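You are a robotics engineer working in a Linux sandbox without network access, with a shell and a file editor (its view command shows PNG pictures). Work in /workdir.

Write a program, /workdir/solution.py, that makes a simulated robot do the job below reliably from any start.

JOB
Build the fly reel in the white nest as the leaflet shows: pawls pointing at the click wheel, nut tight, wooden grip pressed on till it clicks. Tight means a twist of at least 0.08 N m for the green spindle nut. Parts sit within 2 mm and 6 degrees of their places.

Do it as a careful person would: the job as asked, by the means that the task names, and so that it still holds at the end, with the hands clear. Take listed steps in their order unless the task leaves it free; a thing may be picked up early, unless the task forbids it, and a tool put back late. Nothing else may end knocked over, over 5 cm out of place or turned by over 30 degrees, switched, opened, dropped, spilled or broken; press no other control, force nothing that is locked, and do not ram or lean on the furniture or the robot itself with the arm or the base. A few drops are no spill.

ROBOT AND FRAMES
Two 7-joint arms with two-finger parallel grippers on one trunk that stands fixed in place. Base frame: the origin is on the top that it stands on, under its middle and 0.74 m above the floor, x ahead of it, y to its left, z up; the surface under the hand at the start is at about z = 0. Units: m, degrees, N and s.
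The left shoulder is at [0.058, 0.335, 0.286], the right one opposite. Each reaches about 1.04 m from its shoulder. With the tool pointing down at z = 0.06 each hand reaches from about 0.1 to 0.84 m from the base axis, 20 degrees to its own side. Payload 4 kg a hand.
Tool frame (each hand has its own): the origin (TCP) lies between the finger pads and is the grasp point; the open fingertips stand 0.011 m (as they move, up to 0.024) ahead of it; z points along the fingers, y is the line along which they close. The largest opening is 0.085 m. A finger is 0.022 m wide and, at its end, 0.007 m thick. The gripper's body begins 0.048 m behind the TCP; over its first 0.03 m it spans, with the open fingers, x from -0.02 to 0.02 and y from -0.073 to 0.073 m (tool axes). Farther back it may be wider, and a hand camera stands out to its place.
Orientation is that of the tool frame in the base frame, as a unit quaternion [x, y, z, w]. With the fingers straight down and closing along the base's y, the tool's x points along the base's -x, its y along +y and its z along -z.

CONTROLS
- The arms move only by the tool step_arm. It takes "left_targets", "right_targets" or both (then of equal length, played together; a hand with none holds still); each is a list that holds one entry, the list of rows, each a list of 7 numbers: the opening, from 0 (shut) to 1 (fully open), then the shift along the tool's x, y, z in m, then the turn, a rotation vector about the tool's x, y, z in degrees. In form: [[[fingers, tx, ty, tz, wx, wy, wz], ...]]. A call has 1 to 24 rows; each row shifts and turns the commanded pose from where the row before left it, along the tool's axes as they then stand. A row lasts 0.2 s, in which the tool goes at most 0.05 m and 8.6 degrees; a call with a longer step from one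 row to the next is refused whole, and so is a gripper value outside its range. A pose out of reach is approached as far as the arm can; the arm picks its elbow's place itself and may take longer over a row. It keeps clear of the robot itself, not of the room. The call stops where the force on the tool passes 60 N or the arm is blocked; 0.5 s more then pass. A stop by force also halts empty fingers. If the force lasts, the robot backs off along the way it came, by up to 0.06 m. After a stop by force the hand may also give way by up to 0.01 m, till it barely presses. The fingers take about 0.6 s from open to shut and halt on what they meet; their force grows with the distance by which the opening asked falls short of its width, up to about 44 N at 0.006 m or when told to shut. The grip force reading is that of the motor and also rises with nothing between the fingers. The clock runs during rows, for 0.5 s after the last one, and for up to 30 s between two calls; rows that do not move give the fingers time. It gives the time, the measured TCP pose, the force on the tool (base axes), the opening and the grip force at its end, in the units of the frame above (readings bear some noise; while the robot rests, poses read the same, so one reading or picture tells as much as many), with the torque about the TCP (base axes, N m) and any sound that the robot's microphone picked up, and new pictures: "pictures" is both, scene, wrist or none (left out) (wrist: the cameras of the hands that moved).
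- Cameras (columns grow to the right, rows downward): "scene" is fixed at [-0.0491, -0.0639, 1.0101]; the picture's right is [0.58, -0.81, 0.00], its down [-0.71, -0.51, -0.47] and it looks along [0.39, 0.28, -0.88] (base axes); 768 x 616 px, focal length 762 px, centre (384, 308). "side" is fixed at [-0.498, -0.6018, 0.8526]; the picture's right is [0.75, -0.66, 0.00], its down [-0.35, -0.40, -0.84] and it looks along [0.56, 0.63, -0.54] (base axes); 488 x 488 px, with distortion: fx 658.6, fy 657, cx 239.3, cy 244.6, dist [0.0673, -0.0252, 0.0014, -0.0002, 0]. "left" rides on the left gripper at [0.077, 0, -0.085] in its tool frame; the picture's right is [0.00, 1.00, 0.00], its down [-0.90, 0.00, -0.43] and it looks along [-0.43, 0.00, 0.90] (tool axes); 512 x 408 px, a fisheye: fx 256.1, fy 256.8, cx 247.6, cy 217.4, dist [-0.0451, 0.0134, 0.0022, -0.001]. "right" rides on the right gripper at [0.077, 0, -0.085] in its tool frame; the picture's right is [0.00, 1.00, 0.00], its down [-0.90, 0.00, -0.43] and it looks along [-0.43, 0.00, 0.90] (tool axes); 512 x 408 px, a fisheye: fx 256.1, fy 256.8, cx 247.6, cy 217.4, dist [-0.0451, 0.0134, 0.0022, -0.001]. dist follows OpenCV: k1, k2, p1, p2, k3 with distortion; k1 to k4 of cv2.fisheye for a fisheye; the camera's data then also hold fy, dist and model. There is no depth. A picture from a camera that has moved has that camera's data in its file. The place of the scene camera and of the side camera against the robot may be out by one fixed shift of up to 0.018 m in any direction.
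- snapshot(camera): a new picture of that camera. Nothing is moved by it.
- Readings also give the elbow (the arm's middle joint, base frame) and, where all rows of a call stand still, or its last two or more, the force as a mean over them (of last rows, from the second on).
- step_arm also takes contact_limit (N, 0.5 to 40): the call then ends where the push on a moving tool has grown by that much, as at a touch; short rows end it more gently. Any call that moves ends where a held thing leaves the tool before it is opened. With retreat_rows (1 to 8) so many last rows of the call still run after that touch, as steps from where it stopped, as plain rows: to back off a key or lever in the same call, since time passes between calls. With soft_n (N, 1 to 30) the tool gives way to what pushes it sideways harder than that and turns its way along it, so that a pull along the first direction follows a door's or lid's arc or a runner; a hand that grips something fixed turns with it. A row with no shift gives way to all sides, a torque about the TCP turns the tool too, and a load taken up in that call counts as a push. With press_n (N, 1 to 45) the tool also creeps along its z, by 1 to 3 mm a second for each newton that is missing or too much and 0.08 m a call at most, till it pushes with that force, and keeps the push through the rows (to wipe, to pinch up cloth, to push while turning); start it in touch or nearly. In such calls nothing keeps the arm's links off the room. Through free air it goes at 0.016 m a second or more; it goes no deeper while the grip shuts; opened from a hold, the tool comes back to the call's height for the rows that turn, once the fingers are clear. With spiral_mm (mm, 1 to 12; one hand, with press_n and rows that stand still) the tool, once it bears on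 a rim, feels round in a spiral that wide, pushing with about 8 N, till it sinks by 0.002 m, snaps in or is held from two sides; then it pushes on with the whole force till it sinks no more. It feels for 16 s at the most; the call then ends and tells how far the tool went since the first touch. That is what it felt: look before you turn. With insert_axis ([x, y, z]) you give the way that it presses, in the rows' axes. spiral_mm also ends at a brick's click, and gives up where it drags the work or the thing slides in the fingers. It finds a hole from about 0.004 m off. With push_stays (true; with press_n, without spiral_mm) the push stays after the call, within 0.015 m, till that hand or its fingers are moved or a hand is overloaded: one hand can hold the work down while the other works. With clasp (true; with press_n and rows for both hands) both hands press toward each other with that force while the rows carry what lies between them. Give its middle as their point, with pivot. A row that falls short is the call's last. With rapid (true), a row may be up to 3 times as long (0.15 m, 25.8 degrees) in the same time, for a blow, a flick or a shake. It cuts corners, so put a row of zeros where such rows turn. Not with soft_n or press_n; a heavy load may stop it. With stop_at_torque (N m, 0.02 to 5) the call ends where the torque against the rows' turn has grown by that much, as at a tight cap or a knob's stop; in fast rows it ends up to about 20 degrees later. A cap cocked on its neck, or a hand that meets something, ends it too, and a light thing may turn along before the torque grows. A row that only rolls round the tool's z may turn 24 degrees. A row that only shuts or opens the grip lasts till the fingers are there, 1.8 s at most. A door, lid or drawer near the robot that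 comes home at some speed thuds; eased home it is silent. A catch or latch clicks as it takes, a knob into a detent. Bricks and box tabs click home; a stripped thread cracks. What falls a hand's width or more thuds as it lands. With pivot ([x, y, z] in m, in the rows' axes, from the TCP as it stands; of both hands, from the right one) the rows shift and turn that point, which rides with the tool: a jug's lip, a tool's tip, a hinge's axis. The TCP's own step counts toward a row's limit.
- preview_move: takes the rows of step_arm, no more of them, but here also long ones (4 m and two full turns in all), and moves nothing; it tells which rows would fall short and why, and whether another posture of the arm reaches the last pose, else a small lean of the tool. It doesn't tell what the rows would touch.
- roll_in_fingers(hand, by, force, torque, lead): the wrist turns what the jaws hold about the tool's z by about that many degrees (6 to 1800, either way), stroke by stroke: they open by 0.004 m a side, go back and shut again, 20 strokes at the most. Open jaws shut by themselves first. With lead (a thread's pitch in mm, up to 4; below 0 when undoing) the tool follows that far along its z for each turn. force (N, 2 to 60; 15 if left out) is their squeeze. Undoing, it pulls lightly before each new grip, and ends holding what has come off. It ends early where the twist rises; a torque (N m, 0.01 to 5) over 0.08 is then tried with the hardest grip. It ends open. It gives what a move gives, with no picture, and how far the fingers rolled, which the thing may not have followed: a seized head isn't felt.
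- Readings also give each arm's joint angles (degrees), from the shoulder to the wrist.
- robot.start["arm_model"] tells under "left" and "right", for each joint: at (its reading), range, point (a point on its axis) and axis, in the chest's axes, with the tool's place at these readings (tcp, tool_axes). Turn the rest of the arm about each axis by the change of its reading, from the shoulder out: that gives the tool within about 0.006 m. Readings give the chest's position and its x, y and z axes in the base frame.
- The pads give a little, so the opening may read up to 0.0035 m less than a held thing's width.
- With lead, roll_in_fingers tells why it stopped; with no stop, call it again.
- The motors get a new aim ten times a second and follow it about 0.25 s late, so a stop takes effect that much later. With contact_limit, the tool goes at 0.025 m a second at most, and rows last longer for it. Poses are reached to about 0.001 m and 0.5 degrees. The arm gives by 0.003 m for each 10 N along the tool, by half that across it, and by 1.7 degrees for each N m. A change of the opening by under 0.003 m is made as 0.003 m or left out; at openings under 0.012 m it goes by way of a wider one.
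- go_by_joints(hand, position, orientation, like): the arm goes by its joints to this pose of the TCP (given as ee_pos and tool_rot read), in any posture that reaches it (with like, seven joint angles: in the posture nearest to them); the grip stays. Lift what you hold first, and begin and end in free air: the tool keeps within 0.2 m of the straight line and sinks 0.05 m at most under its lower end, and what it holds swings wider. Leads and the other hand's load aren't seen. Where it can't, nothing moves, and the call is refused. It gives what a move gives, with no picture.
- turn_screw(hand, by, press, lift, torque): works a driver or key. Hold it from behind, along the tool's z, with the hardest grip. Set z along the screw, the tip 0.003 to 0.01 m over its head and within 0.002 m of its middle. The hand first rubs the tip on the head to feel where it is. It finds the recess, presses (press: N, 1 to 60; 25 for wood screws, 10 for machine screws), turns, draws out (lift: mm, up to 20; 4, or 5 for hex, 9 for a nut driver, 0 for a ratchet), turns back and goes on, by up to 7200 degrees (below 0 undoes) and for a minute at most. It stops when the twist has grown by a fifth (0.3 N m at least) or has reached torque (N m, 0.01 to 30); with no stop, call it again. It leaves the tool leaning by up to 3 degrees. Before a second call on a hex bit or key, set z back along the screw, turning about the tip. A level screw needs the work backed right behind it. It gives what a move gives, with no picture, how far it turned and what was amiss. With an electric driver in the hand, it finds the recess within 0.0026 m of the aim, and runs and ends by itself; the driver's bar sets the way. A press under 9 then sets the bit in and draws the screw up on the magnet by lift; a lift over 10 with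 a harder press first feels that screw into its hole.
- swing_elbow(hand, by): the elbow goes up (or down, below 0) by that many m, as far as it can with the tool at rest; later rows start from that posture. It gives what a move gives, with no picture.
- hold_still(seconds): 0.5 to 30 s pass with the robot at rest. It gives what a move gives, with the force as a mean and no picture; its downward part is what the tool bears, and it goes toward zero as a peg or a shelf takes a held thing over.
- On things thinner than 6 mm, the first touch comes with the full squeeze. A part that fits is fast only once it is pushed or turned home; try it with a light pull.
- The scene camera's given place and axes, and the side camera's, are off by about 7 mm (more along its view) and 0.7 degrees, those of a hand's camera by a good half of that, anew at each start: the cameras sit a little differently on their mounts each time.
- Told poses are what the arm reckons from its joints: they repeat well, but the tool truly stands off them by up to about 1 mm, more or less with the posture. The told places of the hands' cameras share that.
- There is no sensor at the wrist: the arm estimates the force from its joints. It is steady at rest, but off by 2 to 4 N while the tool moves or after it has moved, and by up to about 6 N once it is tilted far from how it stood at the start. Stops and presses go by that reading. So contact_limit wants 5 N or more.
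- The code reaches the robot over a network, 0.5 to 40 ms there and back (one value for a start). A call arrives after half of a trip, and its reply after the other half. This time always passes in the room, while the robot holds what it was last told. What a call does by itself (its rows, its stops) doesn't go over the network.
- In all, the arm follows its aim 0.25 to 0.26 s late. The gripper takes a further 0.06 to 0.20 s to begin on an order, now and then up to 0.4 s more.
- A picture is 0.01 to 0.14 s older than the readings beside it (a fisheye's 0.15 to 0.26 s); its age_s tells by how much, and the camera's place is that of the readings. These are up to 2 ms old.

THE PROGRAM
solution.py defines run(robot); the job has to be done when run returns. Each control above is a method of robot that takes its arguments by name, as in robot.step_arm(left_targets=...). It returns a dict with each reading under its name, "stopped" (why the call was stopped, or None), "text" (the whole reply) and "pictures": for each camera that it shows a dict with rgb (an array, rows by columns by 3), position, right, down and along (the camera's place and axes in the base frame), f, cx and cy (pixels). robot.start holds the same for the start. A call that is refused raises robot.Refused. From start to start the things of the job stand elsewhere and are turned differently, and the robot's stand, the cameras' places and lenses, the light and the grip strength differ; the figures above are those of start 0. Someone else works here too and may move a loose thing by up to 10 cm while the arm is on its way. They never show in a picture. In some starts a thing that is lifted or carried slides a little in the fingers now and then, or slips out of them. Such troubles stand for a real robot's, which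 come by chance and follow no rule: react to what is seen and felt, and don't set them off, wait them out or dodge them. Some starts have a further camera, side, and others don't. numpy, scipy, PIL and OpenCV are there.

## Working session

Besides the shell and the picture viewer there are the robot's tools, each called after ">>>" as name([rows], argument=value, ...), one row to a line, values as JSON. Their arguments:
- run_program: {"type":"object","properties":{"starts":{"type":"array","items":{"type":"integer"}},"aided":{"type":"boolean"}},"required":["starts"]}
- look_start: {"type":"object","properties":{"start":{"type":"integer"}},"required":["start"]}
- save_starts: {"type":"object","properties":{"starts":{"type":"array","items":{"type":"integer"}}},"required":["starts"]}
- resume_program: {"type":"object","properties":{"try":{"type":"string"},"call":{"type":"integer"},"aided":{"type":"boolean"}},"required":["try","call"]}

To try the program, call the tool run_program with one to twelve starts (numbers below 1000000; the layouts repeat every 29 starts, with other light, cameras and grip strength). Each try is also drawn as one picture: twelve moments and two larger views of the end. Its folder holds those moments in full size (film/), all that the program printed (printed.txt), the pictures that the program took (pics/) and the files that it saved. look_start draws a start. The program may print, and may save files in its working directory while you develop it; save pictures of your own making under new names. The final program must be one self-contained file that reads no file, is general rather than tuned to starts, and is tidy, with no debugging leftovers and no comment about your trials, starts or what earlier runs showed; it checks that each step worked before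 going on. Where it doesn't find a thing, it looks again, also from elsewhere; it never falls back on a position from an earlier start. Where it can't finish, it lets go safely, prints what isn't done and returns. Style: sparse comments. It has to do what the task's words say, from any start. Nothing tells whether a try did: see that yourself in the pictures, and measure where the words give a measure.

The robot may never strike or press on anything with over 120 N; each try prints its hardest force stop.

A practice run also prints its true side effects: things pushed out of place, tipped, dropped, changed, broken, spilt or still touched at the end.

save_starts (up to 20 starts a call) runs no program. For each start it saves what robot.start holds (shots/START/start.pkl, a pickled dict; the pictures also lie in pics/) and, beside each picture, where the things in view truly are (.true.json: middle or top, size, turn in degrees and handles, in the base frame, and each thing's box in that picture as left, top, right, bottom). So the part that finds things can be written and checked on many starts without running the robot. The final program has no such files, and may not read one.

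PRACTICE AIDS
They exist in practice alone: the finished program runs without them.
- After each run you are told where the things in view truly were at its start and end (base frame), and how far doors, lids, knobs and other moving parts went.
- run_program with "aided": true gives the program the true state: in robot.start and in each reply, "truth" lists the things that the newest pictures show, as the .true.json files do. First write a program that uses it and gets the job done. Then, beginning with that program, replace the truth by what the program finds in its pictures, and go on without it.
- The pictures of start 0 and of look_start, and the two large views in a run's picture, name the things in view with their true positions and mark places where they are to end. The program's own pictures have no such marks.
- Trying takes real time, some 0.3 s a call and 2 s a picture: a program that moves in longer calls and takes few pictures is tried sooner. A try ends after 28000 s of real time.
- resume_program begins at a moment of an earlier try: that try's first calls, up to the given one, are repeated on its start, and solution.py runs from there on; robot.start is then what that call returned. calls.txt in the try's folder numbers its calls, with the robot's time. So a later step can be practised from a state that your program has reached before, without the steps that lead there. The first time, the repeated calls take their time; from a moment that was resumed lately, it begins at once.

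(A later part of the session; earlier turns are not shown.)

```bash
cd /workdir && cat src/c_cell.py
```

```text
def hand_boxes(opening):
    """Middles and half sizes of boxes round the fingers, their links, the body, the wrist and the camera."""
    w, tip = opening / 2, tip_reach(opening)
    spans = [((-0.02, 0.02), (-0.073, 0.073), (-0.08, -0.048)), ((-0.045, 0.045), (-0.045, 0.045), (-0.3, -0.075)),
             ((0.03, 0.1), (-0.03, 0.03), (-0.12, -0.07))]
    for s, (half, thick, back, front) in itertools.product((1, -1), (
            (0.011, 0.0075, 0.014, 0), (0.0135, 0.02, 0.04, 0.014), (0.02, 0.04, 0.072, 0.04))):
        spans.append(((-half, half), (s * w, s * (w + thick)), (tip - back, tip - front)))
    return np.mean(spans, axis=2), np.ptp(spans, axis=2) / 2


def hand_gaps(pose, opening, points):
    """For the points near the hand, their distance from each of its boxes."""
    near = pose.inv() @ points[np.linalg.norm(points - pose @ [0, 0, -0.1], axis=1) < 0.22]
    middles, halves = hand_boxes(opening)
    return np.linalg.norm(np.maximum(np.abs(near[:, None] - middles) - halves, 0), axis=2)


def between_fingers(pose, opening, points):
    x, y, z = (pose.inv() @ points).T
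    return bool(((np.abs(x) < 0.011) & (np.abs(y) < opening / 2) & (z < tip_reach(opening))).any())


def overhead(pose, z):
    """The pose taken up to this height, past the bar on the camera mast's foot."""
    p = at_height(pose.p, z)
    if abs(p[1]) < 0.08:
        p[0] = max(p[0], 0.12)
    return Pose(p, pose.R)


def steep(p, like):
    """A hand pose at p, turned like the other but hardly leaning."""
    az, lean = hand_angles(like)
    return hand_pose(p, az, np.clip(lean, -15, 15))


def surroundings():
    """Points where the leaflets and the neighbouring kits may be, in the nest's axes; denser where it is likelier."""
    slopes = ((165, range(-210, 211, 15), 15), (165, (-280, -245, 245, 280), 35),
              (160, range(-500, -329, 15), 15), (115, range(340, 501, 15), 15))
    leaflets = [block([foot + z / 2], across, [z]) for foot, across, step in slopes for z in range(0, 280, step)]
    kits = [block(range(-240, 160, 15), range(-490, -410, 15), range(40, 201, 20)),
            block(range(-50, 130, 15), range(-400, -329, 14), [15]),
            block(range(-160, 70, 10), range(372, 500, 15), [25]), block(range(-300, -180, 15), range(365, 500, 15), [45])]
    return np.vstack(leaflets + kits)


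class Cell:
    """Both arms and what is known of the table."""

    def __init__(self, robot):
        self.robot = robot
        self.arms = [Arm(robot, 'right'), Arm(robot, 'left')]
        self.posts = [arm.shoulder for arm in self.arms] + [np.array([0.015, 0, 0])]
        self.nest = None
        self.parts = []
        self.built = []
        self.fallen = set()
        self.mirages = []
        self.fixed = self.around = None

    def set_nest(self, nest):
        along = range(-69, 70, 6)
        plate = [block(along, [-67, 67], [4]), block([-69, 69], along, [4])] + [ring(3, 12, at=peg, n=6) for peg in PEGS / MM]
        columns = [ring(55, *range(20, 360, 20), at=arm.shoulder[:2] / MM, n=20) for arm in self.arms]
        mast = [ring(48, 5, 20, 38, n=40), block(range(-3, 68, 7), range(-28, 29, 7), [82, 100]), ring(22, *range(120, 360, 20), n=10)]
        self.nest, self.fixed, self.around = nest, np.vstack([nest @ np.vstack(plate)] + columns + mast), nest @ surroundings()

    def obstacles(self, but=None):
        return np.vstack([self.fixed] + [part.pose @ part.kind.bulk for part in self.parts + self.built if part is not but])

    def awkward(self, arm, pose, opening, points):
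        """A cost that grows as the hand at this pose nears things or the end of the wrist's turn."""
        if min(arm.slack(pose), arm.slack(overhead(pose, TRAVEL_Z))) < 0:
            return math.inf
        sure, likely = (hand_gaps(pose, opening, cloud) for cloud in (points, self.around))
        wanted = np.array([0.015] * 3 + [0.005, 0.007, 0.01] * 2)
        tight = (1 - np.vstack([sure, likely]) / wanted).max(initial=0.0)
        hits = 20 * (sure < MM).any() + 2 * math.sqrt((likely < MM).any(1).sum())
        strain = max(0, abs(arm.twist(pose)) - 135) / 15 + max(0, 0.05 - arm.slack(pose)) * 30
        return 5 * tight + hits + strain

    def open_spot(self, arm, p):
        """The nearest place where the hand can turn right round."""
        spots = plan_grid(at_height(p, 0), 0.3, 0.01).reshape(-1, 3)
        reach = np.linalg.norm((spots - arm.shoulder)[:, :2], axis=1)
        good = (reach > 0.27) & (np.hypot(reach, p[2] + WRIST - arm.shoulder[2]) < 0.69) & (spots[:, 0] > 0.15)
        for post in self.posts:
            good &= np.linalg.norm((spots - post)[:, :2], axis=1) > 0.2
        if self.nest and p[2] < 0.3:
            u, v, _ = (self.nest.inv() @ spots).T
            good &= (u < 0.08) & (np.abs(v) < 0.27)
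        cost = np.linalg.norm((spots - p)[:, :2], axis=1) + ~good
        return at_height(spots[cost.argmin()], p[2])

    def route(self, arm, goal, height=TRAVEL_Z, start=None):
        """Up, out into the open, round with the hand nearly upright, and over to the goal."""
        fresh = start is None
        start = start or arm.aim
        top = max(height, goal.p[2])
        way = [overhead(start, max(height, start.p[2]))]
        out = self.open_spot(arm, way[0].p)
        spot = self.open_spot(arm, at_height(out, max(top, out[2])))
        turns = arm.turning(steep(spot, start), steep(goal.p, goal), fresh)
        if len(turns) > 1 or np.trace(start.R.T @ goal.R) < 2.9 or flat(goal.p - start.p) > 0.1:
            entry = self.open_spot(arm, at_height(goal.p, top))
            middle = self.open_spot(arm, (spot + entry) / 2)
            way += [steep(out, start), steep(spot, start), *turns, steep(middle, goal), steep(entry, goal)]
        way += [overhead(goal, top), goal]
        return [b for a, b in zip([start] + way, way)
                if b is goal or np.linalg.norm(a.p - b.p) > 0.002 or np.trace(a.R.T @ b.R) < 2.9999]

    def stand_by(self, arm, bearing=-50, height=TRAVEL_Z):
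        """To a high pose, this far round to the arm's own side, where it can sort out its posture."""
        goal = hand_pose(at_height(arm.shoulder + 0.5 * toward(bearing * arm.sign), 0.35), (bearing + 45) * arm.sign)
        there = arm.move(*self.route(arm, goal, height))
        for back in (0.0, 0.1, 0.2):
            if not there and arm.pose.p[2] < 0.3:
                homeward = at_height(arm.pose.p, max(height, arm.pose.p[2])) + [0.05, back * arm.sign, 0]
                arm.move(steep(self.open_spot(arm, homeward), arm.aim))
                there = arm.move(*self.route(arm, goal, height))
        if (not there or arm.cramped) and arm.pose.p[2] > 0.3:
            arm.unwind(goal)

    def park(self, arm):
        if not arm.parked:
            self.stand_by(arm, 70)
            arm.parked = True

    def use(self, arm):
        for other in self.arms:
            if other is not arm:
                self.park(other)
        if arm.parked or arm.wrist_over:
            self.stand_by(arm)
        if arm.nest:
            # The two arms reckon the nest's place a little differently.
            for part in self.built:
                part.pose = arm.nest @ self.nest.inv() @ part.pose
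            self.nest = arm.nest

    def travel(self, arm, goal, height=TRAVEL_Z):
        """Goes to the goal, from a fresh posture if need be, and looks."""
        if not arm.move(*self.route(arm, goal, height), look=True):
            self.stand_by(arm, height=height)
            if not arm.move(*self.route(arm, goal, height), look=True):
                raise Again('the hand did not get there')
        return arm.view()

    def look_from(self, arm, goal):
        if arm.slack(goal) < 0:
            return None
        way = self.route(arm, goal)
        return arm.look(*way) if arm.can_follow(way) else None

    def seek_nest(self):
        for arm, y in itertools.product(self.arms, (0.12, -0.05, 0.25)):
            self.use(arm)
            view = self.look_from(arm, hand_pose([0.33, y, 0.3], 180))
            self.nest = view and find_nest(view)
            if self.nest:
                return
        raise Trouble('the white nest was not found')

    def calibrate(self, arm):
        self.use(arm)
        spot = self.open_spot(arm, at_height(self.nest.p, 0.1))
        ahead = heading(spot - arm.shoulder)
        views = []
        for extra in (0.0, 0.05):
            for twist, y, lean in ((140, 0, 0), (70, 0.06, 0), (0, 0, 0), (0, -0.06, 0), (-70, 0, -20), (-140, 0, 0)):
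                p = self.open_spot(arm, spot + [0, y, abs(y) + extra])
                view = self.look_from(arm, hand_pose(p, ahead - arm.sign * twist, lean))
                views += [view] if view else []
            fits = [fit_mount(views, placed(self.nest.p, self.nest.yaw + k)) for k in (0, 90)]
            fits = [fit for fit in fits if fit]
            if fits and min(fit[2] for fit in fits) < 0.7:
                break
        else:
            raise Trouble(f'the {arm.side} camera could not be set on the nest')
        arm.fix, nest, _ = min(fits, key=lambda fit: fit[2])
        for view in views:
            view.pose = nudged(view.told, arm.fix)
        arm.nest = max((placed(nest.p, wrap(nest.yaw + k)) for k in (0, 180)), key=lambda n: peg_shade(views, n))
        face = arm.nest @ plan_grid(UP * PLATE_TOP, 0.04, 0.004)
        white = np.median([np.median(view.sample(face), axis=(0, 1)) for view in views], axis=0)
        arm.gains = np.array([200.0, 200.0, 190.0]) / white
        self.set_nest(arm.nest)
        print(arm.side, 'fix', arm.fix[:3] * 1000, np.degrees(arm.fix[3:]), 'nest', arm.nest.p, arm.nest.yaw, min(f[2] for f in fits), len(views))  # dev

    def look_over(self, arm, p, height=0.22, lean=0.0, azimuths=(180, 140, 220, 90, 270)):
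        self.use(arm)
        arm.opening = 0.085
        for az in azimuths:
            goal = hand_pose(at_height(p, height), az, lean)
            view = abs(arm.twist(goal)) < 160 and self.look_from(arm, goal)
            if view:
                return view
        return None

    def overviews(self, arm, **options):
        for v, u in ((-0.2, 0.07), (-0.2, -0.1), (0.0, -0.1), (0.0, 0.07), (0.2, 0.07), (0.2, -0.1)):
            p = self.nest @ [u, v, 0]
            if (p[1] > 0.24) == (arm.side == 'left'):
                p[0] = max(p[0], 0.3 if arm.side == 'left' else 0.25)
                view = self.look_over(arm, p, lean=0 if u > 0 else -20, **options)
                if view:
                    yield view

    def level(self, p):
        """The height of what a part would lie on at this place."""
        for part in self.built[::-1]:
            if part.kind in (FRAME, SPOOL) and flat(p - part.pose.p) < part.kind.radius:
                return part.pose.p[2] + (FLOOR if part.kind is FRAME else SPOOL.top)
        u, v, _ = self.nest.inv() @ p
        return PLATE_TOP if abs(u) < 0.069 and abs(v) < 0.067 else 0.0

    def perched(self, part):
        return part.pose.p[2] > self.level(part.pose.p) + 2 * MM

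    def may_lie_at(self, p):
        u, v, _ = self.nest.inv() @ p
        return (u < 0.165 and abs(v) < 0.39 and abs(self.level(p) - p[2]) < 2 * MM
                and min(flat(p - post) for post in self.posts) > 0.04)

    def outlying(self, part):
        return abs((self.nest.inv() @ part.pose.p)[1]) > 0.315

    def mistaken(self, part):
        return sum(old.kind.name == part.kind.name and flat(old.pose.p - part.pose.p) < 0.02 for old in self.mirages)

    def doubt(self, part):
        odd = self.outlying(part) + self.mistaken(part) + (part.kind is LYING_BEARING)
        return 0.3 * odd + 0.1 * (part.kind in FALLEN) - part.score

    def is_free(self, part, others):
        """Whether the sighting is not just a screw, one of the others or a fitted part that looks like it."""
        screws = [Part(SCREW, placed(p)) for p in self.nest @ SCREWS]
        alike = [other for other in self.built + screws
                 if other.kind.name == part.kind.name or not {other.kind.name, part.kind.name} & {PAWL.name, SPRING.name}]
        return not any(overlap(other, part) for other in others + alike
                       if other.kind not in (FRAME, SPOOL) or part.pose.p[2] < other.pose.p[2] + 2 * MM)

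    def sightings(self, kind, view, centre, half):
        kind = AS_LAID_OUT[kind.name]
        fallen = [other for other in FALLEN if other.name == kind.name and kind.name in self.fallen]
        spots = []
        for posture in [kind] + fallen:
            spots += spot(posture, view, at_height(centre, 0), half)
            for z in {PLATE_TOP, self.level(self.nest.p)} if kind.name in self.fallen else []:
                spots += [p for p in spot(posture, view, at_height(self.nest.p, z), 0.08) if flat(p - centre) < half]
        found = [replace(identify(kind, view, p, fallen), slant=(view.pose.p - p) / (view.pose.p[2] - p[2] - kind.top))
                 for p in spots if self.may_lie_at(p)]
        return [part for part in found if part.kind is not RUSTY and part.score > part.kind.least
                and not (part.kind in fallen and self.outlying(part))]

    def take_stock(self, views, needed):
        """Picks the best sighting for each part that is needed, the large and the brightly coloured ones first."""
        self.parts = []
        for kind in sorted(dict.fromkeys(needed), key=lambda kind: (kind in (GRIP, BEARING), -kind.radius)):
            found = [part for view in views for part in self.sightings(kind, view, view.pose.p, 0.26)]
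            chosen = []
            for part in sorted(found, key=self.doubt):
                if len(chosen) < needed.count(kind) and self.is_free(part, self.parts + chosen):
                    chosen.append(replace(part, pose=perch(part, views)) if part.pose.p[2] else part)
            self.parts += chosen
        print('stock', len(self.parts), '/', len(needed), [(part.kind.name[:4], *np.round(part.pose.p * 1000).astype(int).tolist(), round(part.score, 2)) for part in self.parts])  # dev

    def survey(self, needed):
        """Looks the table over for the needed parts, from other places too until the first of them is seen."""
        views = []
        for height, azimuths in ((0.22, (180, 140, 220, 90, 270)), (0.15, (120, 240, 60, 300)), (0.17, (0, 300, 60, 240))):
            for arm in sorted(self.arms, key=lambda arm: arm.parked):
                if not arm.nest:
                    self.calibrate(arm)
                views += self.overviews(arm, height=height, azimuths=azimuths)
            self.take_stock(views, needed)
            for view in views[-6:] if self.built else []: keep(view, 'survey', FRAME, self.nest)  # dev
            doubts = [self.doubt(part) for part in self.parts if part.kind.name == needed[0].name]
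            if len(doubts) == needed.count(needed[0]) and max(doubts) < -0.3:
                return
            self.fallen.add(needed[0].name)
        if not doubts:
            raise Trouble(f'no {needed[0].name} is to be seen')

    def find_again(self, part, view, shaded=False):
        """Updates the part's pose from a picture, also if it has been moved; tells whether it was seen."""
        there = Part(part.kind, *fit(part.kind, [view], part.pose, 0.004, 180 if part.kind is PAWL else 12))
        sure = there.score > part.kind.least + 0.1
        found = [there] if there.score > part.kind.least * (0.5 if shaded else 0.8) else []
        fallen = part.kind.name in self.fallen and not self.perched(part)
        if fallen or not sure or part.kind in (FRAME, SPOOL, LYING_GRIP) and not self.perched(part):
            others = [other for other in self.parts if other is not part]
            sighted = [seen for seen in self.sightings(part.kind, view, part.pose.p, 0.014 if sure else 0.14)
                       if self.is_free(seen, others)]
            found = sighted if fallen and sighted else found + sighted
        if found:
            best = max(found, key=lambda seen: seen.score - 2 * flat(seen.pose.p - part.pose.p))
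            print('  seen', (best.pose.p - part.pose.p)[:2] * 1000, round(wrap(best.pose.yaw - part.pose.yaw), 1), round(best.score, 2))  # dev
            if best.kind in ALIKE_BOTH_WAYS and abs(wrap(best.pose.yaw - part.pose.yaw)) > 90:
                best.pose = best.pose @ HALF_TURN
            if best.kind is SPOOL:
                best.pose = pin_side(view, best.pose)
            part.kind, part.pose = best.kind, polish(PAWL, view, best.pose) if best.kind is PAWL else best.pose
        return bool(found)
```

```bash
cd /workdir && sed -n 1,330p src/d_job.py
```

```text
TOUCH = 7
LEANS = (0, -15, 15, -30, 30, -45, 45)


@dataclass
class Hold:
    """The hand's pose in a part's axes, the width between the fingers, and how unhandy that is."""
    pose: Pose
    width: float
    cost: float = 0.0
    room: float = 0.012

    @property
    def opening(self):
        return self.width + self.room


@dataclass
class Grasp:
    """A part in the fingers, with its pose in the hand's axes."""
    arm: Arm
    part: Part
    held: Pose
    width: float


def plain_hold(kind, side, lean):
    """A leaning hand takes the part near the fingertips' low corner."""
    pose = hand_pose([0, 0, 0], side, lean)
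    low = 1.0 if lean >= 0 else -1.0
    z = kind.hold_z if not lean or kind.hold_z > 0.01 else 0.0013
    corner = [kind.hold_x, kind.hold_y, z] + low * toward(side) * max(0.011 * (1 - abs(lean) / 35), -0.002)
    corner -= kind.hold_back * toward(side) * np.sign(toward(side)[0]) * (not lean)
    cost = abs(lean) / 15 + abs(wrap(side - kind.sides[0])) / 200 * (len(kind.sides) < 24)
    return Hold(pose.shifted(corner - pose @ [0.011 * low, 0, tip_reach(kind.width)]), kind.width, cost)


def plain_holds(kind, leans=(0,)):
    return [plain_hold(kind, side, lean) for lean in leans for side in kind.sides]


def spare_holds(kind):
    """Holds that are good enough to get a part out of a tight place: leaning, off centre, high, narrow or elsewhere on it."""
    small, along = kind.radius < 0.02, kind.points[:, 0]
    sides = (0, 15, -15, 30, -30) if kind is PAWL else kind.sides
    ways = [replace(kind, hold_back=0.0, sides=sorted({(side + turn) % 360 for side in sides for turn in (0, 180)}))]
    if small and kind.turns:
        ways.append(replace(ways[0], width=np.ptp(along), hold_x=(along.min() + along.max()) / 2, hold_y=0.0, hold_z=0.002,
                            sides=(90, 270)))
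    if kind is SPRING:
        ways += [replace(kind, width=0.0016, hold_x=x, hold_z=0.002, sides=(0, 180)) for x in (0.025, 0.038)]
    holds = []
    for way in ways[kind is LYING_SPRING:]:
        variants = plain_holds(way, LEANS[1:] if small else LEANS[1:5])
        for hold, x, z, room in itertools.product(plain_holds(way), (0, -0.007, 0.007),
                                                  {0, max(0, 0.0055 - way.hold_z)}, (0.012, 0.004)):
            variants.append(Hold(raised(hold.pose @ placed([x, 0, 0]), z), hold.width,
                                 hold.cost + 200 * abs(x) + 1000 * z + 400 * (0.012 - room), room))
        holds += [replace(hold, cost=hold.cost + (way is not ways[0])) for hold in variants]
    return holds


def carry_height(kind):
    return TRAVEL_Z + max(0.0, kind.hold_z - 0.005)


class Handler(Cell):
    """Picks parts up, carries them and puts them down."""

    def __init__(self, robot):
        super().__init__(robot)
        self.grasp = None

    def options(self, arm, part, targets, holds, limit):
        """Holds and targets for this arm, the handiest first."""
        points = self.obstacles(part)
        away = np.linalg.norm((points - part.pose.p)[:, :2], axis=1)
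        neighbours = points[(away > part.kind.radius) & (away < 0.06)]
        picks = []
        for hold in holds:
            pick = part.pose @ hold.pose
            tried = sum(np.linalg.norm(pick.p - old.p) < 0.006 and np.trace(pick.R.T @ old.R) > 2.95 for old in part.failed)
            pinched = between_fingers(pick, hold.opening, neighbours)
            picks.append((hold.cost + 4 * tried + 10 * pinched + self.awkward(arm, pick, hold.opening, points), hold))
        found = []
        for cost, hold in sorted((pick for pick in picks if pick[0] < limit), key=lambda pick: pick[0])[:24]:
            twist = arm.twist(part.pose @ hold.pose)
            cost += abs(twist - arm.twist(arm.aim)) / 600
            puts = [cost + self.awkward(arm, put, hold.width + 0.006, points) + abs(arm.twist(put) - twist) / 300
                    for put in (target @ hold.pose for target in targets)]
            handy = [i for i in np.argsort(puts)[:3] if puts[i] < limit]
            found += [(puts[handy[0]] + 1.5 * arm.parked, hold, handy)] if handy else []
        return sorted(found, key=lambda option: option[0])

    def workable(self, arm, part, targets, options):
        """The first of the options that the arm can go through."""
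        height = carry_height(part.kind)
        for cost, hold, handy in options:
            arm.opening = hold.opening
            pick = part.pose @ hold.pose
            way = self.route(arm, pick, height)
            for i in handy if arm.can_follow(way) else []:
                if arm.can_follow(way + self.route(arm, targets[i] @ hold.pose, height, pick)):
                    print('plan', part.kind.name, arm.side, np.round(hand_angles(pick)), np.round(hand_angles(targets[i] @ hold.pose)), hold.pose.p * 1000, round(hold.width * 1000), round(cost, 1), np.round(arm.joints))  # dev
                    return arm, hold, i
        return None

    def plan(self, part, targets, holds, limit):
        """An arm, a hold and a target's index such that the part can be both taken and put."""
        options = {arm: self.options(arm, part, targets, holds, limit) for arm in self.arms}
        for arm in sorted(filter(options.get, self.arms), key=lambda arm: options[arm][0][0]):
            self.use(arm)
            found = self.workable(arm, part, targets, options[arm])
            if not found and arm.pose.p[2] < 0.3:
                self.stand_by(arm)
                found = self.workable(arm, part, targets, options[arm])
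            if found:
                return found
        return None

    def lose(self, part, why, fell=True):
        self.grasp = None
        self.parts = []
        if fell or part.failed:
            self.fallen.add(part.kind.name)
        raise Again(why)

    def take(self, arm, part, hold):
        """Grips the part where it lies and notes its pose in the hand's axes."""
        kind, expected = part.kind, part.pose
        arm.opening = hold.width + 0.012
        seen = []
        for near in (False, True):
            pick = part.pose @ hold.pose
            view = (arm.look(raised(pick, kind.bulk[:, 2].max() - kind.hold_z + 0.008), contact_limit=TOUCH) if near else
                    self.travel(arm, overhead(pick, carry_height(kind)), carry_height(kind)))
            seen.append(self.find_again(part, view, near))
            keep(view, 'take', part.kind, part.pose)  # dev
            if near and not seen[-1]:
                self.mirages += [] if seen[0] else [part]
                self.lose(part, 'it was not where it had been seen', False)
            if not kind.turns:
                part.pose = placed(part.pose.p, expected.yaw)
            if part.kind is not kind or flat(part.pose.p - expected.p) > 0.008 or abs(wrap(part.pose.yaw - expected.yaw)) > 20:
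                part.haunts.append(Part(kind, expected))
                raise Again('it lay elsewhere')
        pick = part.pose @ hold.pose
        part.failed.append(pick)
        if hold.opening < arm.opening:
            arm.jaws(hold.opening)
        arm.move(Pose(at_height(pick.p, arm.aim.p[2]), pick.R), pick, step=0.004, contact_limit=TOUCH)
        print('  down', (arm.pose.p - pick.p) * 1000, bool(arm.reply['stopped']), arm.force)  # dev
        if arm.pose.p[2] > pick.p[2] + 0.002:
            raise Again('the fingers met something')
        arm.jaws(0.0, look=True)
        view = arm.view()
        pose, score = self.fit_held(part, view, part.pose, 0.003)
        keep(view, 'closed', part.kind, pose)  # dev
        held = view.hand.inv() @ pose
        print('  closed', arm.width, round(score, 2), (hold.pose @ held).p * 1000, round((hold.pose @ held).yaw, 1))  # dev
        if abs(arm.width - hold.width) > min(0.0022, 0.7 * hold.width) or score < 0.08:
            arm.jaws(hold.opening)
            raise Again('the fingers did not get it')
        part.pose, part.score = pose, score
        part.failed.pop()
        part.haunts.clear()
        self.grasp = Grasp(arm, part, held, hold.width)

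    def fit_held(self, part, view, expected, span):
        near, far = (fit(part.kind, [view], expected, reach, 10, backlit=True) for reach in (0.0004, span))
        pose, score = far if far[1] > 1.25 * near[1] + 0.02 else near
        if part.kind is PAWL and abs(wrap(pose.yaw - expected.yaw)) < 8:
            # The fingers shade a pawl too much to tell small turns.
            pose = Pose(pose.p, expected.R)
        return pose, score

    def check_width(self):
        arm = self.grasp.arm
        if arm.width < self.grasp.width - 0.005 or 'left the tool' in str(arm.reply['stopped']):
            self.lose(self.grasp.part, 'it slipped out of the fingers')

    def check_hold(self, view):
        """Looks at how the part sits in the fingers; gives less than 1 if it has stayed put."""
        part, held = self.grasp.part, self.grasp.held
        pose, score = self.fit_held(part, view, view.hand @ held, 0.006)
        keep(view, 'hover', part.kind, pose)  # dev
        now = view.hand.inv() @ pose
        slid = held.inv() @ now
        print('  carried', self.grasp.arm.width, round(score, 2), slid.p * 1000, round(slid.yaw, 1))  # dev
        self.check_width()
        amiss = max(flat(slid.p) / (0.0012 + 0.02 * part.kind.radius), abs(slid.yaw) / 8,
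                    min(0.45 * part.score, 0.2) / max(score, 0.01))
        if amiss < 1:
            self.grasp.held = now
        return amiss

    def carry(self, over):
        """Takes the held part to this pose and gives the picture from there."""
        arm, part = self.grasp.arm, self.grasp.part
        goal, height = over @ self.grasp.held.inv(), carry_height(part.kind)
        arm.move(raised(arm.aim, 0.012), step=0.006)
        self.check_width()
        there = arm.move(*self.route(arm, goal, height), look=True)
        self.check_width()
        return arm.view() if there else self.travel(arm, goal, height)

    def carry_firmly(self, over):
        part, view = self.grasp.part, self.carry(over)
        # A slide that shows again after a fresh grip is more likely a trick of the light.
        if self.check_hold(view) > 1 + part.slides:
            part.slides += 1
            raise Again('it slid in the fingers')
        return view

    def lower(self, pose, touch=TOUCH):
        """Lowers the held part towards the pose till it touches; gives how far above the pose it stopped."""
        arm = self.grasp.arm
        goal = pose @ self.grasp.held.inv()
        arm.move(Pose(at_height(goal.p, arm.aim.p[2] - 0.002), goal.R), rest=1)
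        arm.move(goal, step=0.003, contact_limit=touch)
        print('  lowered', (arm.pose.p - goal.p) * 1000, bool(arm.reply['stopped']), arm.force, arm.heard)  # dev
        self.check_width()
        return arm.pose.p[2] - goal.p[2]

    def let_go(self, room=0.006):
        arm = self.grasp.arm
        arm.ease()
        arm.jaws(self.grasp.width + room)
        self.grasp = None

    def step_back(self, arm, rise=0.04):
        return arm.look(raised(arm.aim, 0.01), raised(arm.aim, rise))

    def set_down(self, target, kind=None):
        """Stands the held part on the table; kind and target tell how it stands there."""
        arm, part = self.grasp.arm, self.grasp.part
        self.check_hold(self.carry(raised(target, 0.02)))
        self.lower(raised(target, -0.003), 5)
        self.let_go()
        part.kind, part.pose = (kind, placed(at_height(target @ (UP * part.kind.radius), 0))) if kind else (part.kind, target)
        view = self.step_back(arm)
        keep(view, 'down', part.kind, part.pose)  # dev
        if not self.find_again(part, view, not kind):
            self.lose(part, 'it did not stay where it was put')

    def free_spots(self, part):
        """Poses on clear table, in easy reach of both arms if that can be."""
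        points = np.vstack([self.obstacles(part), self.around])
        points = points[points[:, 2] < 0.07, :2]
        spots = self.nest @ block(range(-200, 101, 15), range(-270, 271, 15), [0])
        room = cKDTree(points).query(spots[:, :2])[0] - part.kind.extent
        arms = sum(np.abs(np.linalg.norm((spots - arm.shoulder)[:, :2], axis=1) - 0.48) < 0.19 for arm in self.arms)
        good = (room > 0.012) & (arms > 0) & (np.abs(self.nest.inv() @ spots).max(1) > 0.07)
        for post in self.posts:
            good &= np.linalg.norm((spots - post)[:, :2], axis=1) > 0.19
        cost = (np.linalg.norm(spots - part.pose.p, axis=1) + np.linalg.norm(spots - self.nest.p, axis=1)
                - 5 * np.minimum(room, 0.045) - 0.3 * arms)
        chosen = []
        for p in spots[good][cost[good].argsort()]:
            if len(chosen) < 5 and all(flat(p - other) > 0.05 for other in chosen):
                chosen.append(p)
        return [placed(p, yaw) for p in chosen for yaw in range(0, 360, 30)]

    def set_aside(self):
        """Puts the held part down on clear table, or else back where it came from."""
        arm, part, hold = self.grasp.arm, self.grasp.part, self.grasp.held.inv()
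        points, height = self.obstacles(part), carry_height(part.kind)
        cost = lambda spot_: (self.awkward(arm, spot_ @ hold, self.grasp.width + 0.012, points) + 10 * flat(spot_.p - arm.aim.p)
                              + abs(arm.twist(spot_ @ hold) - arm.twist(arm.aim)) / 300)
        handy = [spot_ for spot_ in sorted(self.free_spots(part), key=cost)[:6] if cost(spot_) < 20]
        self.set_down(next((spot_ for spot_ in handy if arm.can_follow(self.route(arm, spot_ @ hold, height))), part.pose))

    def fetch(self, part, targets, holds):
        """Brings a part that lies awkwardly to a clear spot from which one of the holds takes it to a target."""
        points = self.obstacles(part)
        puts = [(hold.cost + min(self.awkward(arm, target @ hold.pose, hold.width + 0.006, points) for target in targets),
                 arm, hold) for arm in self.arms for hold in holds]
        least = min(put[0] for put in puts)
        spots = [spot_ for spot_ in self.free_spots(part) if all(flat(spot_.p - old) > 0.02 for old in part.stops)
                 and any(cost < least + 2 and self.awkward(arm, spot_ @ hold.pose, hold.opening, points) < 1
                         for cost, arm, hold in puts)]
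        plan = spots and self.plan(part, spots, spare_holds(part.kind), 20)
        if not plan and self.mistaken(part):
            raise Trouble(f'the {part.kind.name} lies out of reach')
        if not plan:
            self.mirages.append(part)
            self.lose(part, 'it seemed to lie out of reach', False)
        arm, hold, i = plan
        self.take(arm, part, hold)
        self.set_down(spots[i])
        part.stops.append(part.pose.p)
        raise Again('it had to be moved first')

    def pick_for(self, part, targets, holds=None):
        """Takes the part in a way that suits one of the targets; gives that target's index."""
        holds = holds or plain_holds(part.kind)
        arm, hold, i = not self.perched(part) and self.plan(part, targets, holds, 10) or self.fetch(part, targets, holds)
        self.take(arm, part, hold)
        return i

    def stand_up(self, part):
        kind = part.kind
        lean, shift, turn, result = kind.righting
        tilt = Pose(-UP * (kind.points @ rot_y(-turn).T)[:, 2].min(), rot_y(-turn))
        targets = [spot_ @ tilt for spot_ in self.free_spots(part)]
        hold = plain_hold(replace(kind, hold_x=kind.hold_x + shift), kind.sides[0], lean)
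        self.set_down(targets[self.pick_for(part, targets, [replace(hold, cost=1.5)])], result)
        raise Again('it had to be stood up first')

    def poise(self, arm, top, gap):
        """Brings the fingertips, this far apart, just over the height top."""
        arm.move(Pose(at_height(arm.aim.p, top + tip_reach(gap) + 0.003), arm.aim.R))
        arm.spread(gap)

    def drag_round(self, arm, top, pivot, by):
        """Turns a part about an upright axis by the friction of the shut fingertips on its top."""
        touch = Pose(top + UP * tip_reach(0.0), arm.aim.R)
        arm.jaws(0.0)
        arm.move(raised(touch, 0.02), raised(touch, 0.004))
        arm.move(raised(touch, -0.0025), step=0.002, contact_limit=12)
        print('  touched', (arm.pose.p - touch.p) * 1000, bool(arm.reply['stopped']), arm.force)  # dev
        n = math.ceil(abs(by) / 5)
        arm.move(*(placed(pivot, by * (k + 1) / n) @ placed(-pivot) @ arm.aim for k in range(n)), rest=2, loaded=True)


ORDER = [FRAME, WHEEL, PAWL, PAWL, SPRING, SPRING, BEARING, SPACER, BEARING, SPOOL, NUT, GRIP]

# Heights over the frame's underside, and for the grip over the spool's.
```

```bash
cd /workdir && sed -n 331,620p src/d_job.py; cat src/dev_keep.py; cat st.py feas.py ed.py kv.py
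```

```text
SPINDLE_TOP = 60.6 * MM
PIN_TOP = 13.5 * MM
STACK = {1: 5.3 * MM, 6: 12.5 * MM, 7: 20.5 * MM, 8: 34.5 * MM, 9: 15 * MM}
HUB_TOP = 36 * MM
SPOOL_TURN = -90
NUT_START, NUT_SEAT = 58.5 * MM, 52.7 * MM
GRIP_SEAT, GRIP_PIN_TOP = 27.5 * MM, 40 * MM
PINNED = {kind: [place, HALF_TURN @ place]
          for kind, place in ((PAWL, placed(PAWL_PIN + UP * FLOOR, 90)), (SPRING, placed(SPRING_POST + UP * FLOOR)))}
NARROW = 3.3 * MM  # how far the fingers can open between a pawl and the pins beside it


def any_turn(p):
    return [placed(p, yaw) for yaw in range(0, 360, 15)]


class Job(Handler):
    """The leaflet's steps."""

    def locate(self, base, view):
        """Updates the pose of the frame or the spool, unless it is mostly hidden."""
        pose, score = fit(base.kind, [view], base.pose, 0.003, 2 if base.kind is FRAME else 12)
        keep(view, 'base', base.kind, pose)  # dev
        print('  base', (base.pose.inv() @ pose).p[:2] * 1000, round(wrap(pose.yaw - base.pose.yaw), 2), round(score, 2))  # dev
        if score > 0.17:
            # Against the small parts, the frame's outline fits a little too far from the camera.
            base.pose = pose.shifted(0.0007 * toward(hand_angles(view.hand)[0])) if base.kind is FRAME else pin_side(view, pose)

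    def deeper(self, kind):
        """A pawl or spring that fell may lie upside down, when its upper edge gives the fingers no hold."""
        return 0.002 * (kind in PINNED and kind.name in self.fallen)

    def bring(self, part, base, places, tip):
        """Fetches a part and holds it over the pin whose tip is at this height; gives its place there."""
        guided = {PAWL: 0.005, SPRING: 0.003}.get(part.kind, MM) + self.deeper(part.kind)
        holds = plain_holds(replace(part.kind, hold_z=part.kind.hold_z - self.deeper(part.kind)))
        place = places[self.pick_for(part, [raised(base.pose @ place, guided) for place in places], holds)]
        view = self.carry_firmly(raised(base.pose @ place, tip - place.p[2] + 0.012))
        if part.kind is not SPOOL:
            before = base.pose @ place.p
            self.locate(base, view)
            if flat(base.pose @ place.p - before) > 0.012:
                raise Again('its pin is elsewhere')
        return place

    def thread(self, part, base, places, tip, drop=-0.002):
        """Lowers a part over its pin; gives its place and how far above it it stopped."""
        place = self.bring(part, base, places, tip)
        arm, seat, missed = self.grasp.arm, base.pose @ place, tip - place.p[2] - 0.0025
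        arm.heard = ''
        high = self.lower(raised(seat, drop)) + drop
        if high > (0.02 if part.kind is SPOOL else missed):
            arm.feel_round()
            self.check_width()
            high = (arm.pose @ self.grasp.held).p[2] - seat.p[2]
            if high > missed:
                raise Again('it missed its pin')
            arm.move(raised(arm.aim, drop - high), step=0.003, contact_limit=TOUCH)
            high = (arm.pose @ self.grasp.held).p[2] - seat.p[2]
        return place, high

    def inspect(self, part, base, place, view):
        """Finds the part that was put at this place; gives how far off it is, in m and degrees."""
        part.pose, part.score = fit(part.kind, [view], base.pose @ place, 0.003, 15)
        if part.kind is PAWL:
            part.pose = polish(PAWL, view, part.pose)
        off = (base.pose @ place).inv() @ part.pose
        keep(view, 'placed', part.kind, part.pose)  # dev
        print('  placed', off.p[:2] * 1000, round(off.yaw, 1), round(part.score, 2))  # dev
        return (flat(off.p), off.yaw) if part.score > 0.5 * part.kind.least else (math.inf, 0.0)

    def put_frame(self, part):
        self.pick_for(part, [self.nest @ placed(SEAT)], plain_holds(FRAME, LEANS[:5]))
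        arm, seat = self.grasp.arm, self.nest @ placed(SEAT)
        self.carry_firmly(raised(seat, 0.025))
        if self.lower(raised(seat, -0.003)) > 0.0055:
            raise Again('it met the pegs')
        self.let_go()
        off, turn = self.inspect(part, Part(FRAME, self.nest), placed(SEAT), self.step_back(arm, 0.05))
        if off > 0.002 or abs(turn) > 4:
            raise Again('it did not settle between the pegs')

    def press_home(self, arm, part, seat, high):
        """Pushes a part down the spindle with a fingertip on either side; gives how far above its seat it ends."""
        top = seat.p[2] + (HUB_TOP if part.kind is SPOOL else part.kind.top)
        for _ in range(4):
            self.poise(arm, top + high, np.clip(part.kind.width - 0.006, 0.01, 0.014))
            missing = arm.press(top, lambda missing, gain, push: missing < 0.0013 and gain < MM and push > 12)
            arm.jaws(part.kind.width + 0.008, look=True)
            if missing < 0.002:
                return missing
            pose, score = fit(part.kind, [arm.view()], raised(seat, missing), 0.003)
            across = arm.aim.R[:, 1]
            print('  stuck', (pose.p - arm.aim.p) @ arm.aim.R * 1000, score)  # dev
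            arm.move(raised(arm.aim, 0.003))
            if score > 0.5 * part.kind.least:
                arm.move(arm.aim.shifted(across * (across @ (pose.p - arm.aim.p))))
        raise Trouble(f'the {part.kind.name} stays {missing / MM:.0f} mm above its seat')

    def put_on_spindle(self, part):
        frame, seat = self.built[0], UP * STACK[len(self.built)]
        place, high = self.thread(part, frame, [placed(seat, SPOOL_TURN)] if part.kind is SPOOL else any_turn(seat), SPINDLE_TOP)
        arm, tight = self.grasp.arm, high > 0.0015
        if tight and part.kind is BEARING:
            # Started while it is still held, it does not cock on the spindle.
            deepest = arm.aim.p[2] - 0.015
            arm.press((frame.pose @ seat)[2] + 0.006, lambda missing, gain, push: missing < 0 or arm.aim.p[2] < deepest)
        self.let_go()
        if tight or part.kind is BEARING:
            high = self.press_home(arm, part, frame.pose @ place, max(high, 0))
        view = self.step_back(arm, 0.1 - arm.aim.p[2] + 0.02 * (part.kind is SPOOL))
        if part.kind is not SPOOL:
            self.locate(frame, view)
        seen = self.inspect(part, frame, place, view)[0] < 0.004
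        if high < -0.003 or not (seen or part.kind is BEARING):
            self.lose(part, 'it is not on the spindle')
        if not seen:
            part.pose = frame.pose @ place

    def put_on_pin(self, part):
        frame = self.built[0]
        places = [place for place in PINNED[part.kind]
                  if all(flat((frame.pose @ place).p - other.pose.p) > 0.005 for other in self.built)]
        place, _ = self.thread(part, frame, places, PIN_TOP, self.deeper(part.kind) + (0.0005 if part.kind is PAWL else 0.002))
        arm = self.grasp.arm
        self.let_go(NARROW if part.kind is PAWL else 0.006)
        view = self.step_back(arm, 0.095 - arm.aim.p[2])
        self.locate(frame, view)
        off, turn = self.inspect(part, frame, place, view)
        if off > 0.0028:
            self.lose(part, 'it is not on its pin')
        if abs(self.aim_pawl(part, place, turn) if part.kind is PAWL else turn) > 4:
            raise Again('it does not point the right way')

    def aim_pawl(self, pawl, place, turn):
        """Turns a pawl on its pin with the fingertips' corners till it points at the wheel; gives how far it is off."""
        frame = self.built[0]
        holds = [Hold(raised(plain_hold(PAWL, side, 30 if side > 90 else -30).pose, 0.003), PAWL.width, room=0.005)
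                 for side in (165, 180, 150, 195, -25, 25)]
        for _ in range(3):
            plan = abs(turn) > 3 and self.plan(pawl, [frame.pose @ place], holds, 20)
            if not plan:
                break
            arm, hold, _ = plan
            self.travel(arm, overhead(pawl.pose @ hold.pose, TRAVEL_Z))
            self.inspect(pawl, frame, place, arm.look(raised(pawl.pose @ hold.pose, 0.012), contact_limit=TOUCH))
            pick = pawl.pose @ hold.pose
            arm.settle(raised(pick, 0.006))
            arm.move(pick, step=0.003, contact_limit=TOUCH)
            print('  regrip', (arm.pose.p - pick.p) * 1000, bool(arm.reply['stopped']), arm.force, arm.width)  # dev
            if arm.pose.p[2] < pick.p[2] + 0.0015:
                arm.jaws(0.0)
                arm.move(pawl.pose @ placed([0, 0, 0], -turn) @ hold.pose, rest=1, loaded=True)
                arm.jaws(hold.opening)
            view = self.step_back(arm, 0.095 - arm.aim.p[2])
            self.locate(frame, view)
            turn = self.inspect(pawl, frame, place, view)[1]
        return turn

    def check_pawls(self):
        """A part that fell may have struck the pawls; the spool is about to cover them."""
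        frame = self.built[0]
        for pawl in self.built[2:4]:
            view = self.look_over(self.arms[1], frame.pose.p, 0.12, azimuths=(0, 180, 30, -30))
            if view:
                self.locate(frame, view)
                place = min(PINNED[PAWL], key=lambda place: flat((frame.pose @ place).p - pawl.pose.p))
                pawl.pose = polish(PAWL, view, fit(PAWL, [view], frame.pose @ place, 0.003, 180)[0])
                print('  pawl', wrap(pawl.pose.yaw - (frame.pose @ place).yaw))  # dev
                if abs(self.aim_pawl(pawl, place, wrap(pawl.pose.yaw - (frame.pose @ place).yaw))) > 6:
                    raise Trouble('a pawl no longer points at the click wheel')

    def put_nut(self, part):
        spool, below = self.built[-1], STACK[9]
        place = self.bring(part, spool, any_turn(UP * (NUT_START - below)), SPINDLE_TOP - below + 0.006)
        arm, on_thread, turned = self.grasp.arm, spool.pose @ place @ self.grasp.held.inv(), 0.0
        # If it took the thread in a firm grip, it would jolt the reel and swing the pawls.
        arm.settle(raised(on_thread, 0.004))
        print('  settled', (arm.pose.p - on_thread.p) * 1000); keep(arm.view(), 'release', NUT, arm.pose @ self.grasp.held); was = (arm.pose @ self.grasp.held).p  # dev
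        self.let_go()
        if self.inspect(part, spool, place, arm.look(on_thread))[0] > 0.003:
            self.lose(part, 'it fell off the spindle')
        print('  snapped by', (part.pose.p - was) @ arm.pose.R * 1000); start = arm.pose.p[2]  # dev
        arm.move(Pose(at_height((part.pose.p + spool.pose.p) / 2, on_thread.p[2]), on_thread.R))
        for _ in range(4):
            arm.follow(self.robot.roll_in_fingers(hand=arm.side, by=1080, force=15, torque=0.15, lead=0.9))
            arm.opening = arm.width
            turned += arm.reply.get('fingers rolled', 0)
            print('  rolled', extras(arm.reply), round((start - arm.pose.p[2]) * 1000, 1))  # dev
            if arm.reply['stopped']:
                break
        tight = 'twist' in str(arm.reply['stopped'])
        arm.jaws(part.kind.width + 0.01)
        view = self.step_back(arm)
        self.locate(spool, view)
        if self.inspect(part, spool, placed(UP * (NUT_SEAT - below)), view)[0] > 0.006:
            self.lose(part, 'it fell off the spindle')
        if not tight or turned < 1200:
            raise Trouble('the nut did not run down tight')

    def put_grip(self, part):
        spool = self.built[-2]
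        place, high = self.thread(part, spool, any_turn(GRIP_PIN + UP * GRIP_SEAT), GRIP_PIN_TOP)
        arm = self.grasp.arm
        self.let_go()
        top = (spool.pose @ place).p[2] + GRIP_LENGTH
        self.poise(arm, top + high, 0.0)
        arm.press(top, lambda missing, gain, push: 'snap' in arm.heard and gain < MM and push > 8)
        for _ in range(3):
            view = self.step_back(arm, 0.03)
            self.locate(spool, view)
            if self.inspect(part, spool, place, view)[0] > 0.004:
                self.lose(part, 'it is not on its pin')
            if 'snap' not in arm.heard:
                raise Trouble('the grip did not click')
            turn = wrap(self.built[0].pose.yaw + SPOOL_TURN - spool.pose.yaw)
            print('  spool off', turn)  # dev
            if abs(turn) < 2:
                break
            self.drag_round(arm, spool.pose @ (place.p + UP * GRIP_LENGTH), spool.pose.p, turn)

    def step(self, needed):
        kind = needed[0]
        if not any(part.kind.name == kind.name for part in self.parts):
            self.survey(needed)
        part = min((part for part in self.parts if part.kind.name == kind.name), key=lambda part: flat(part.pose.p - self.nest.p))
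        if len(part.failed) > 3 or len(part.haunts) > 3:
            self.mirages += [part] + [old for old in part.haunts if flat(old.pose.p - part.pose.p) > 0.02]
            self.lose(part, 'it could not be gripped', False)
        if part.kind.righting:
            self.stand_up(part)
        if kind is SPOOL and self.fallen:
            self.check_pawls()
        steps = {FRAME: self.put_frame, PAWL: self.put_on_pin, SPRING: self.put_on_pin, NUT: self.put_nut, GRIP: self.put_grip}
        steps.get(kind, self.put_on_spindle)(part)
        self.parts.remove(part)
        self.built.append(part)

    def build(self):
        self.seek_nest()
        while len(self.built) < len(ORDER):
            needed = ORDER[len(self.built):]
            for _ in range(16):
                try:
                    dump_job(self, needed[0].name)  # dev
                    if self.grasp:
                        self.set_aside()
                    self.step(needed)
                    break
                except Again as why:
                    print(f'The {needed[0].name} once more: {why}.')
            else:
                raise Trouble(f'the {needed[0].name} could not be fitted')

    def withdraw(self):
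        """Frees the hands and takes them away from the work."""
        if self.grasp:
            try:
                self.set_aside()
            except Again as why:
                print(f'While putting the part down: {why}.')
        for arm in self.arms:
            self.park(arm)


def run(robot):
    robot = Counted(robot)  # dev
    job = Job(robot)
    if load_job(job): job.seek_nest = lambda: None  # dev
    try:
        job.build()
        print('The fly reel is built.')
    except Trouble as trouble:
        print(f'Not done: {trouble}. Still to fit:', ', '.join(kind.name for kind in ORDER[len(job.built):]))
    finally:  # dev
        dev_end()  # dev
    job.withdraw()


import pickle, base64, zlib
np.set_printoptions(precision=2, suppress=True, linewidth=200)
KEPT, STATES = [], []
RESUME = None
def keep(v, tag, kind, pose):
    d = dict(v.__dict__); d['gains'] = np.ones(3); d['rgb'] = np.clip(v.rgb, 0, 255).astype(np.uint8)
    for k in ('told', 'pose', 'hand'): d[k] = (d[k].p, d[k].R)
    KEPT.append((tag, [n for n, k in globals().items() if k is kind][0], (pose.p, pose.R), d))
class Counted:
    def __init__(self, robot): self.r, self.n, self.start = robot, 0, robot.start
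    def __getattr__(self, name):
        f = getattr(self.r, name)
        if name == 'Refused': return f
        def call(**k):
            self.n += 1
            return f(**k)
        return call
import io
def dump_job(job, label):
    class P(pickle.Pickler):
        def persistent_id(self, o):
            if isinstance(o, Counted): return 'robot'
            if isinstance(o, Kind) or isinstance(o, type) and o.__module__ == __name__:
                return [n for n, k in globals().items() if k is o][0]
            if isinstance(o, dict) and 'time_s' in o: return 'reply'
            if isinstance(o, View): return 'none'
    b = io.BytesIO(); P(b).dump({k: v for k, v in job.__dict__.items() if k != 'seek_nest'})
    STATES.append((label, job.robot.n, b.getvalue()))
    print('== state', len(STATES) - 1, label, 'call', job.robot.n)
def load_job(job):
    if not RESUME: return False
    class U(pickle.Unpickler):
        def persistent_load(self, n):
            return {'robot': job.robot, 'reply': job.robot.start, 'none': None}[n] if n in ('robot', 'reply', 'none') else globals()[n]
    job.robot.n = RESUME[0]
    old = U(io.BytesIO(zlib.decompress(base64.b64decode(RESUME[1])))).load()
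    for new_arm, old_arm in zip(job.arms, old['arms']):
        for k, v in new_arm.__dict__.items(): old_arm.__dict__.setdefault(k, v)
    job.__dict__.update(old)
    for part in job.parts: part.__dict__.setdefault('stops', [])
    return True
def dev_end():
    pickle.dump(KEPT, open('kept.pkl', 'wb')); pickle.dump(STATES, open('states.pkl', 'wb'))
def extras(reply):
    return {k: v for k, v in reply.items() if v is not None and not k.startswith(('truth', 'time_s', 'left_', 'chest', 'text', 'pictures', 'right_', 'right joints', 'left joints', 'stopped in'))}
import builtins
LOG = []
def print(*a):
    t = ' '.join(map(str, a)); LOG.append(t)
    if t.startswith(('The ', 'Not ', 'While')) and not t.endswith(('stood up first.',)): builtins.print(t)
_end = dev_end
def dev_end():
    _end(); open('log.txt', 'w').write('\n'.join(LOG) + '\n')
def verdict():
    T = next((d['truth'] for *_, d in KEPT[::-1] if d.get('truth')), None)
    F = [t for t in T or [] if t['name'] == 'fly reel frame']
    if not F: return
    F = F[0]; fp = placed(at_height(F['centre'], 0) - 0.008 * toward(F['yaw'] + 90), F['yaw'] + 90)
    want = {'bronze click wheel': [(0, 0, 15.3)], 'red pawl': [(0, 21.2, 14), (0, -21.2, 14)], 'pawl spring': [(4, 31.2, 14), (-4, -31.2, 14)],
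            'small spool bearing': [(0, 0, 23), (0, 0, 45)], 'brass bearing spacer': [(0, 0, 34)], 'fly reel spool': [(0, 0, 41)],
            'green spindle nut': [(0, 0, 66)], 'wooden grip': [(0, -38.2, 61.3)]}
    out, n = [], 0
    for t in T:
        if t['name'] in want:
            n += 1
            d = min(np.linalg.norm(fp.inv() @ t['centre'] * 1000 - w) for w in want[t['name']])
            yaw = abs(wrap(2 * (t['yaw'] - F['yaw'])) / 2) if 'pawl' in t['name'] else abs(wrap(t['yaw'] - F['yaw'])) if t['name'] == 'fly reel spool' else 0
            if d > 1.6 or yaw > 3.5 or t['tilt'] > 3: out.append((t['name'], round(d, 1), yaw, t['tilt']))
    print('The verdict:', n, 'seen; frame z', F['centre'][2], 'tilt', F['tilt'], 'odd:', out)
_end2 = dev_end
def dev_end():
    verdict(); _end2()
from kv import *
import io
exec(compile(open('src/d_job.py').read(),'d','exec'),S.__dict__)
class R: pass
def state(run,n):
    f=sorted(glob.glob(f'runs/{run}*/states.pkl'))[-1]; s=int(f.split('start')[1].split('/')[0])
    r=R(); r.start=pickle.load(open(f'shots/{s%29}/start.pkl','rb'))
    class U(pickle.Unpickler):
        def persistent_load(self,n): return {'robot':r,'reply':r.start,'none':None}[n] if n in('robot','reply','none') else getattr(S,n)
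    j=S.Job(r); j.__dict__.update(U(io.BytesIO(pickle.load(open(f,'rb'))[n][2])).load()); return j
from dv import *
import json,time
src=open('src/d_job.py').read()
exec(compile(src,'d','exec'),S.__dict__)
NE=json.load(open('nests.json'))
class R: pass
def job_for(s):
    r=R(); r.start=pickle.load(open(f'shots/{s}/start.pkl','rb'))
    j=S.Job(r); p,y=NE[str(s)]; j.set_nest(S.placed([*p,0],y))
    j.parts=[S.Part(KN[t['name']],tpose(t)) for t in truth(s) if t['name'] in KN]
    return j
def best(j,part,targets,holds,limit=20):
    o=[(x[0][0],a.side[0],x[0]) for a in j.arms for x in [j.options(a,part,targets,holds,limit)] if x]
    return min(o,key=lambda x:x[0]) if o else (99,'-',None)
if __name__=='__main__':
  for s in map(int,sys.argv[1:]) if len(sys.argv)>1 else range(29):
    j=job_for(s); F=j.nest@S.placed(S.SEAT); out=[]; n={}
    for i,k in enumerate(S.ORDER):
        c=[p for p in j.parts if p.kind.name==k.name]
        if not c: out.append(k.name[:3]+' ?'); continue
        part=min(c,key=lambda p:S.flat(p.pose.p-j.nest.p)); leans=(0,); sides=None
        if k is S.FRAME: T=[F]; leans=S.LEANS
        elif k in (S.PAWL,S.SPRING):
            first=S.placed(S.PAWL_PIN+S.UP*(S.FLOOR+0.0055),90) if k is S.PAWL else S.placed(S.SPRING_POST+S.UP*(S.FLOOR+0.003))
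            T=[F@x for x in (first,S.placed([0,0,0],180)@first) if all(S.flat((F@x).p-o.pose.p)>0.005 for o in j.built)]
        elif k is S.SPOOL: T=[F@S.placed(S.UP*0.016,-90)]
        elif k is S.NUT: T=S.any_turn(F.p+S.UP*0.058)
        elif k is S.GRIP: T=[x@S.LAID.inv() for x in j.free_spots(part)]; leans=(-55,); sides=(180,)
        else: T=S.any_turn(F.p+S.UP*(S.STACK[i]+0.001))
        c,a,o=best(j,part,T,S.plain_holds(part.kind,leans) if not sides else [S.plain_hold(part.kind,180,-55)]); txt=f'{k.name[:3]} {a}{c:.0f}'
        if c>9:
            c2,a2,_=best(j,part,j.free_spots(part),S.spare_holds(part.kind)); txt+=f'/{a2}{c2:.0f}'
            if c2>6: txt+=str((j.nest.inv()@part.pose.p)[:2].round(2))
        out.append(txt)
        j.parts.remove(part); part.pose=S.raised(T[o[2][0]] if o else T[0],-0.0055 if k is S.PAWL else -0.003 if k is S.SPRING else 0); j.built.append(part)
    print(s,' '.join(out),flush=True)
def sub(path, *pairs):
    s = open(path).read()
    for a, b in zip(pairs[::2], pairs[1::2]):
        assert s.count(a) == 1, (s.count(a), a)
        s = s.replace(a, b)
    open(path, 'w').write(s)
def between(path, a, b, new):
    s = open(path).read()
    assert s.count(a) == 1, (s.count(a), a)
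    i = s.index(a); j = s.index(b, i + len(a))
    open(path, 'w').write(s[:i] + new + s[j:])
A, B, C, D = ('src/%s.py' % n for n in ('a_core', 'b_parts', 'c_cell', 'd_job'))
from dv import *
def kept(run):
    f=sorted(glob.glob(f'/workdir/runs/{run}*/kept.pkl'))[-1]
    return [(tag,getattr(S,k,None),S.Pose(*p),mkview(d)) for tag,k,p,d in pickle.load(open(f,'rb'))]
if __name__=='__main__':
    K=kept(sys.argv[1]); a=int(sys.argv[2]) if len(sys.argv)>2 else 0; b=int(sys.argv[3]) if len(sys.argv)>3 else a+30
    tags=sys.argv[4].split(',') if len(sys.argv)>4 else None
    ims=[]
    for i,(tag,k,p,v) in enumerate(K):
        if a<=i<b and (not tags or tag in tags):
            ims.append(draw(k,v,p,*((240,1) if k.radius>0.02 else (120,2) if k is S.SPRING else (80,3)),f'{i} {tag} {k.name}'))
    print(len(K)); save('a',tile(ims,6))
```

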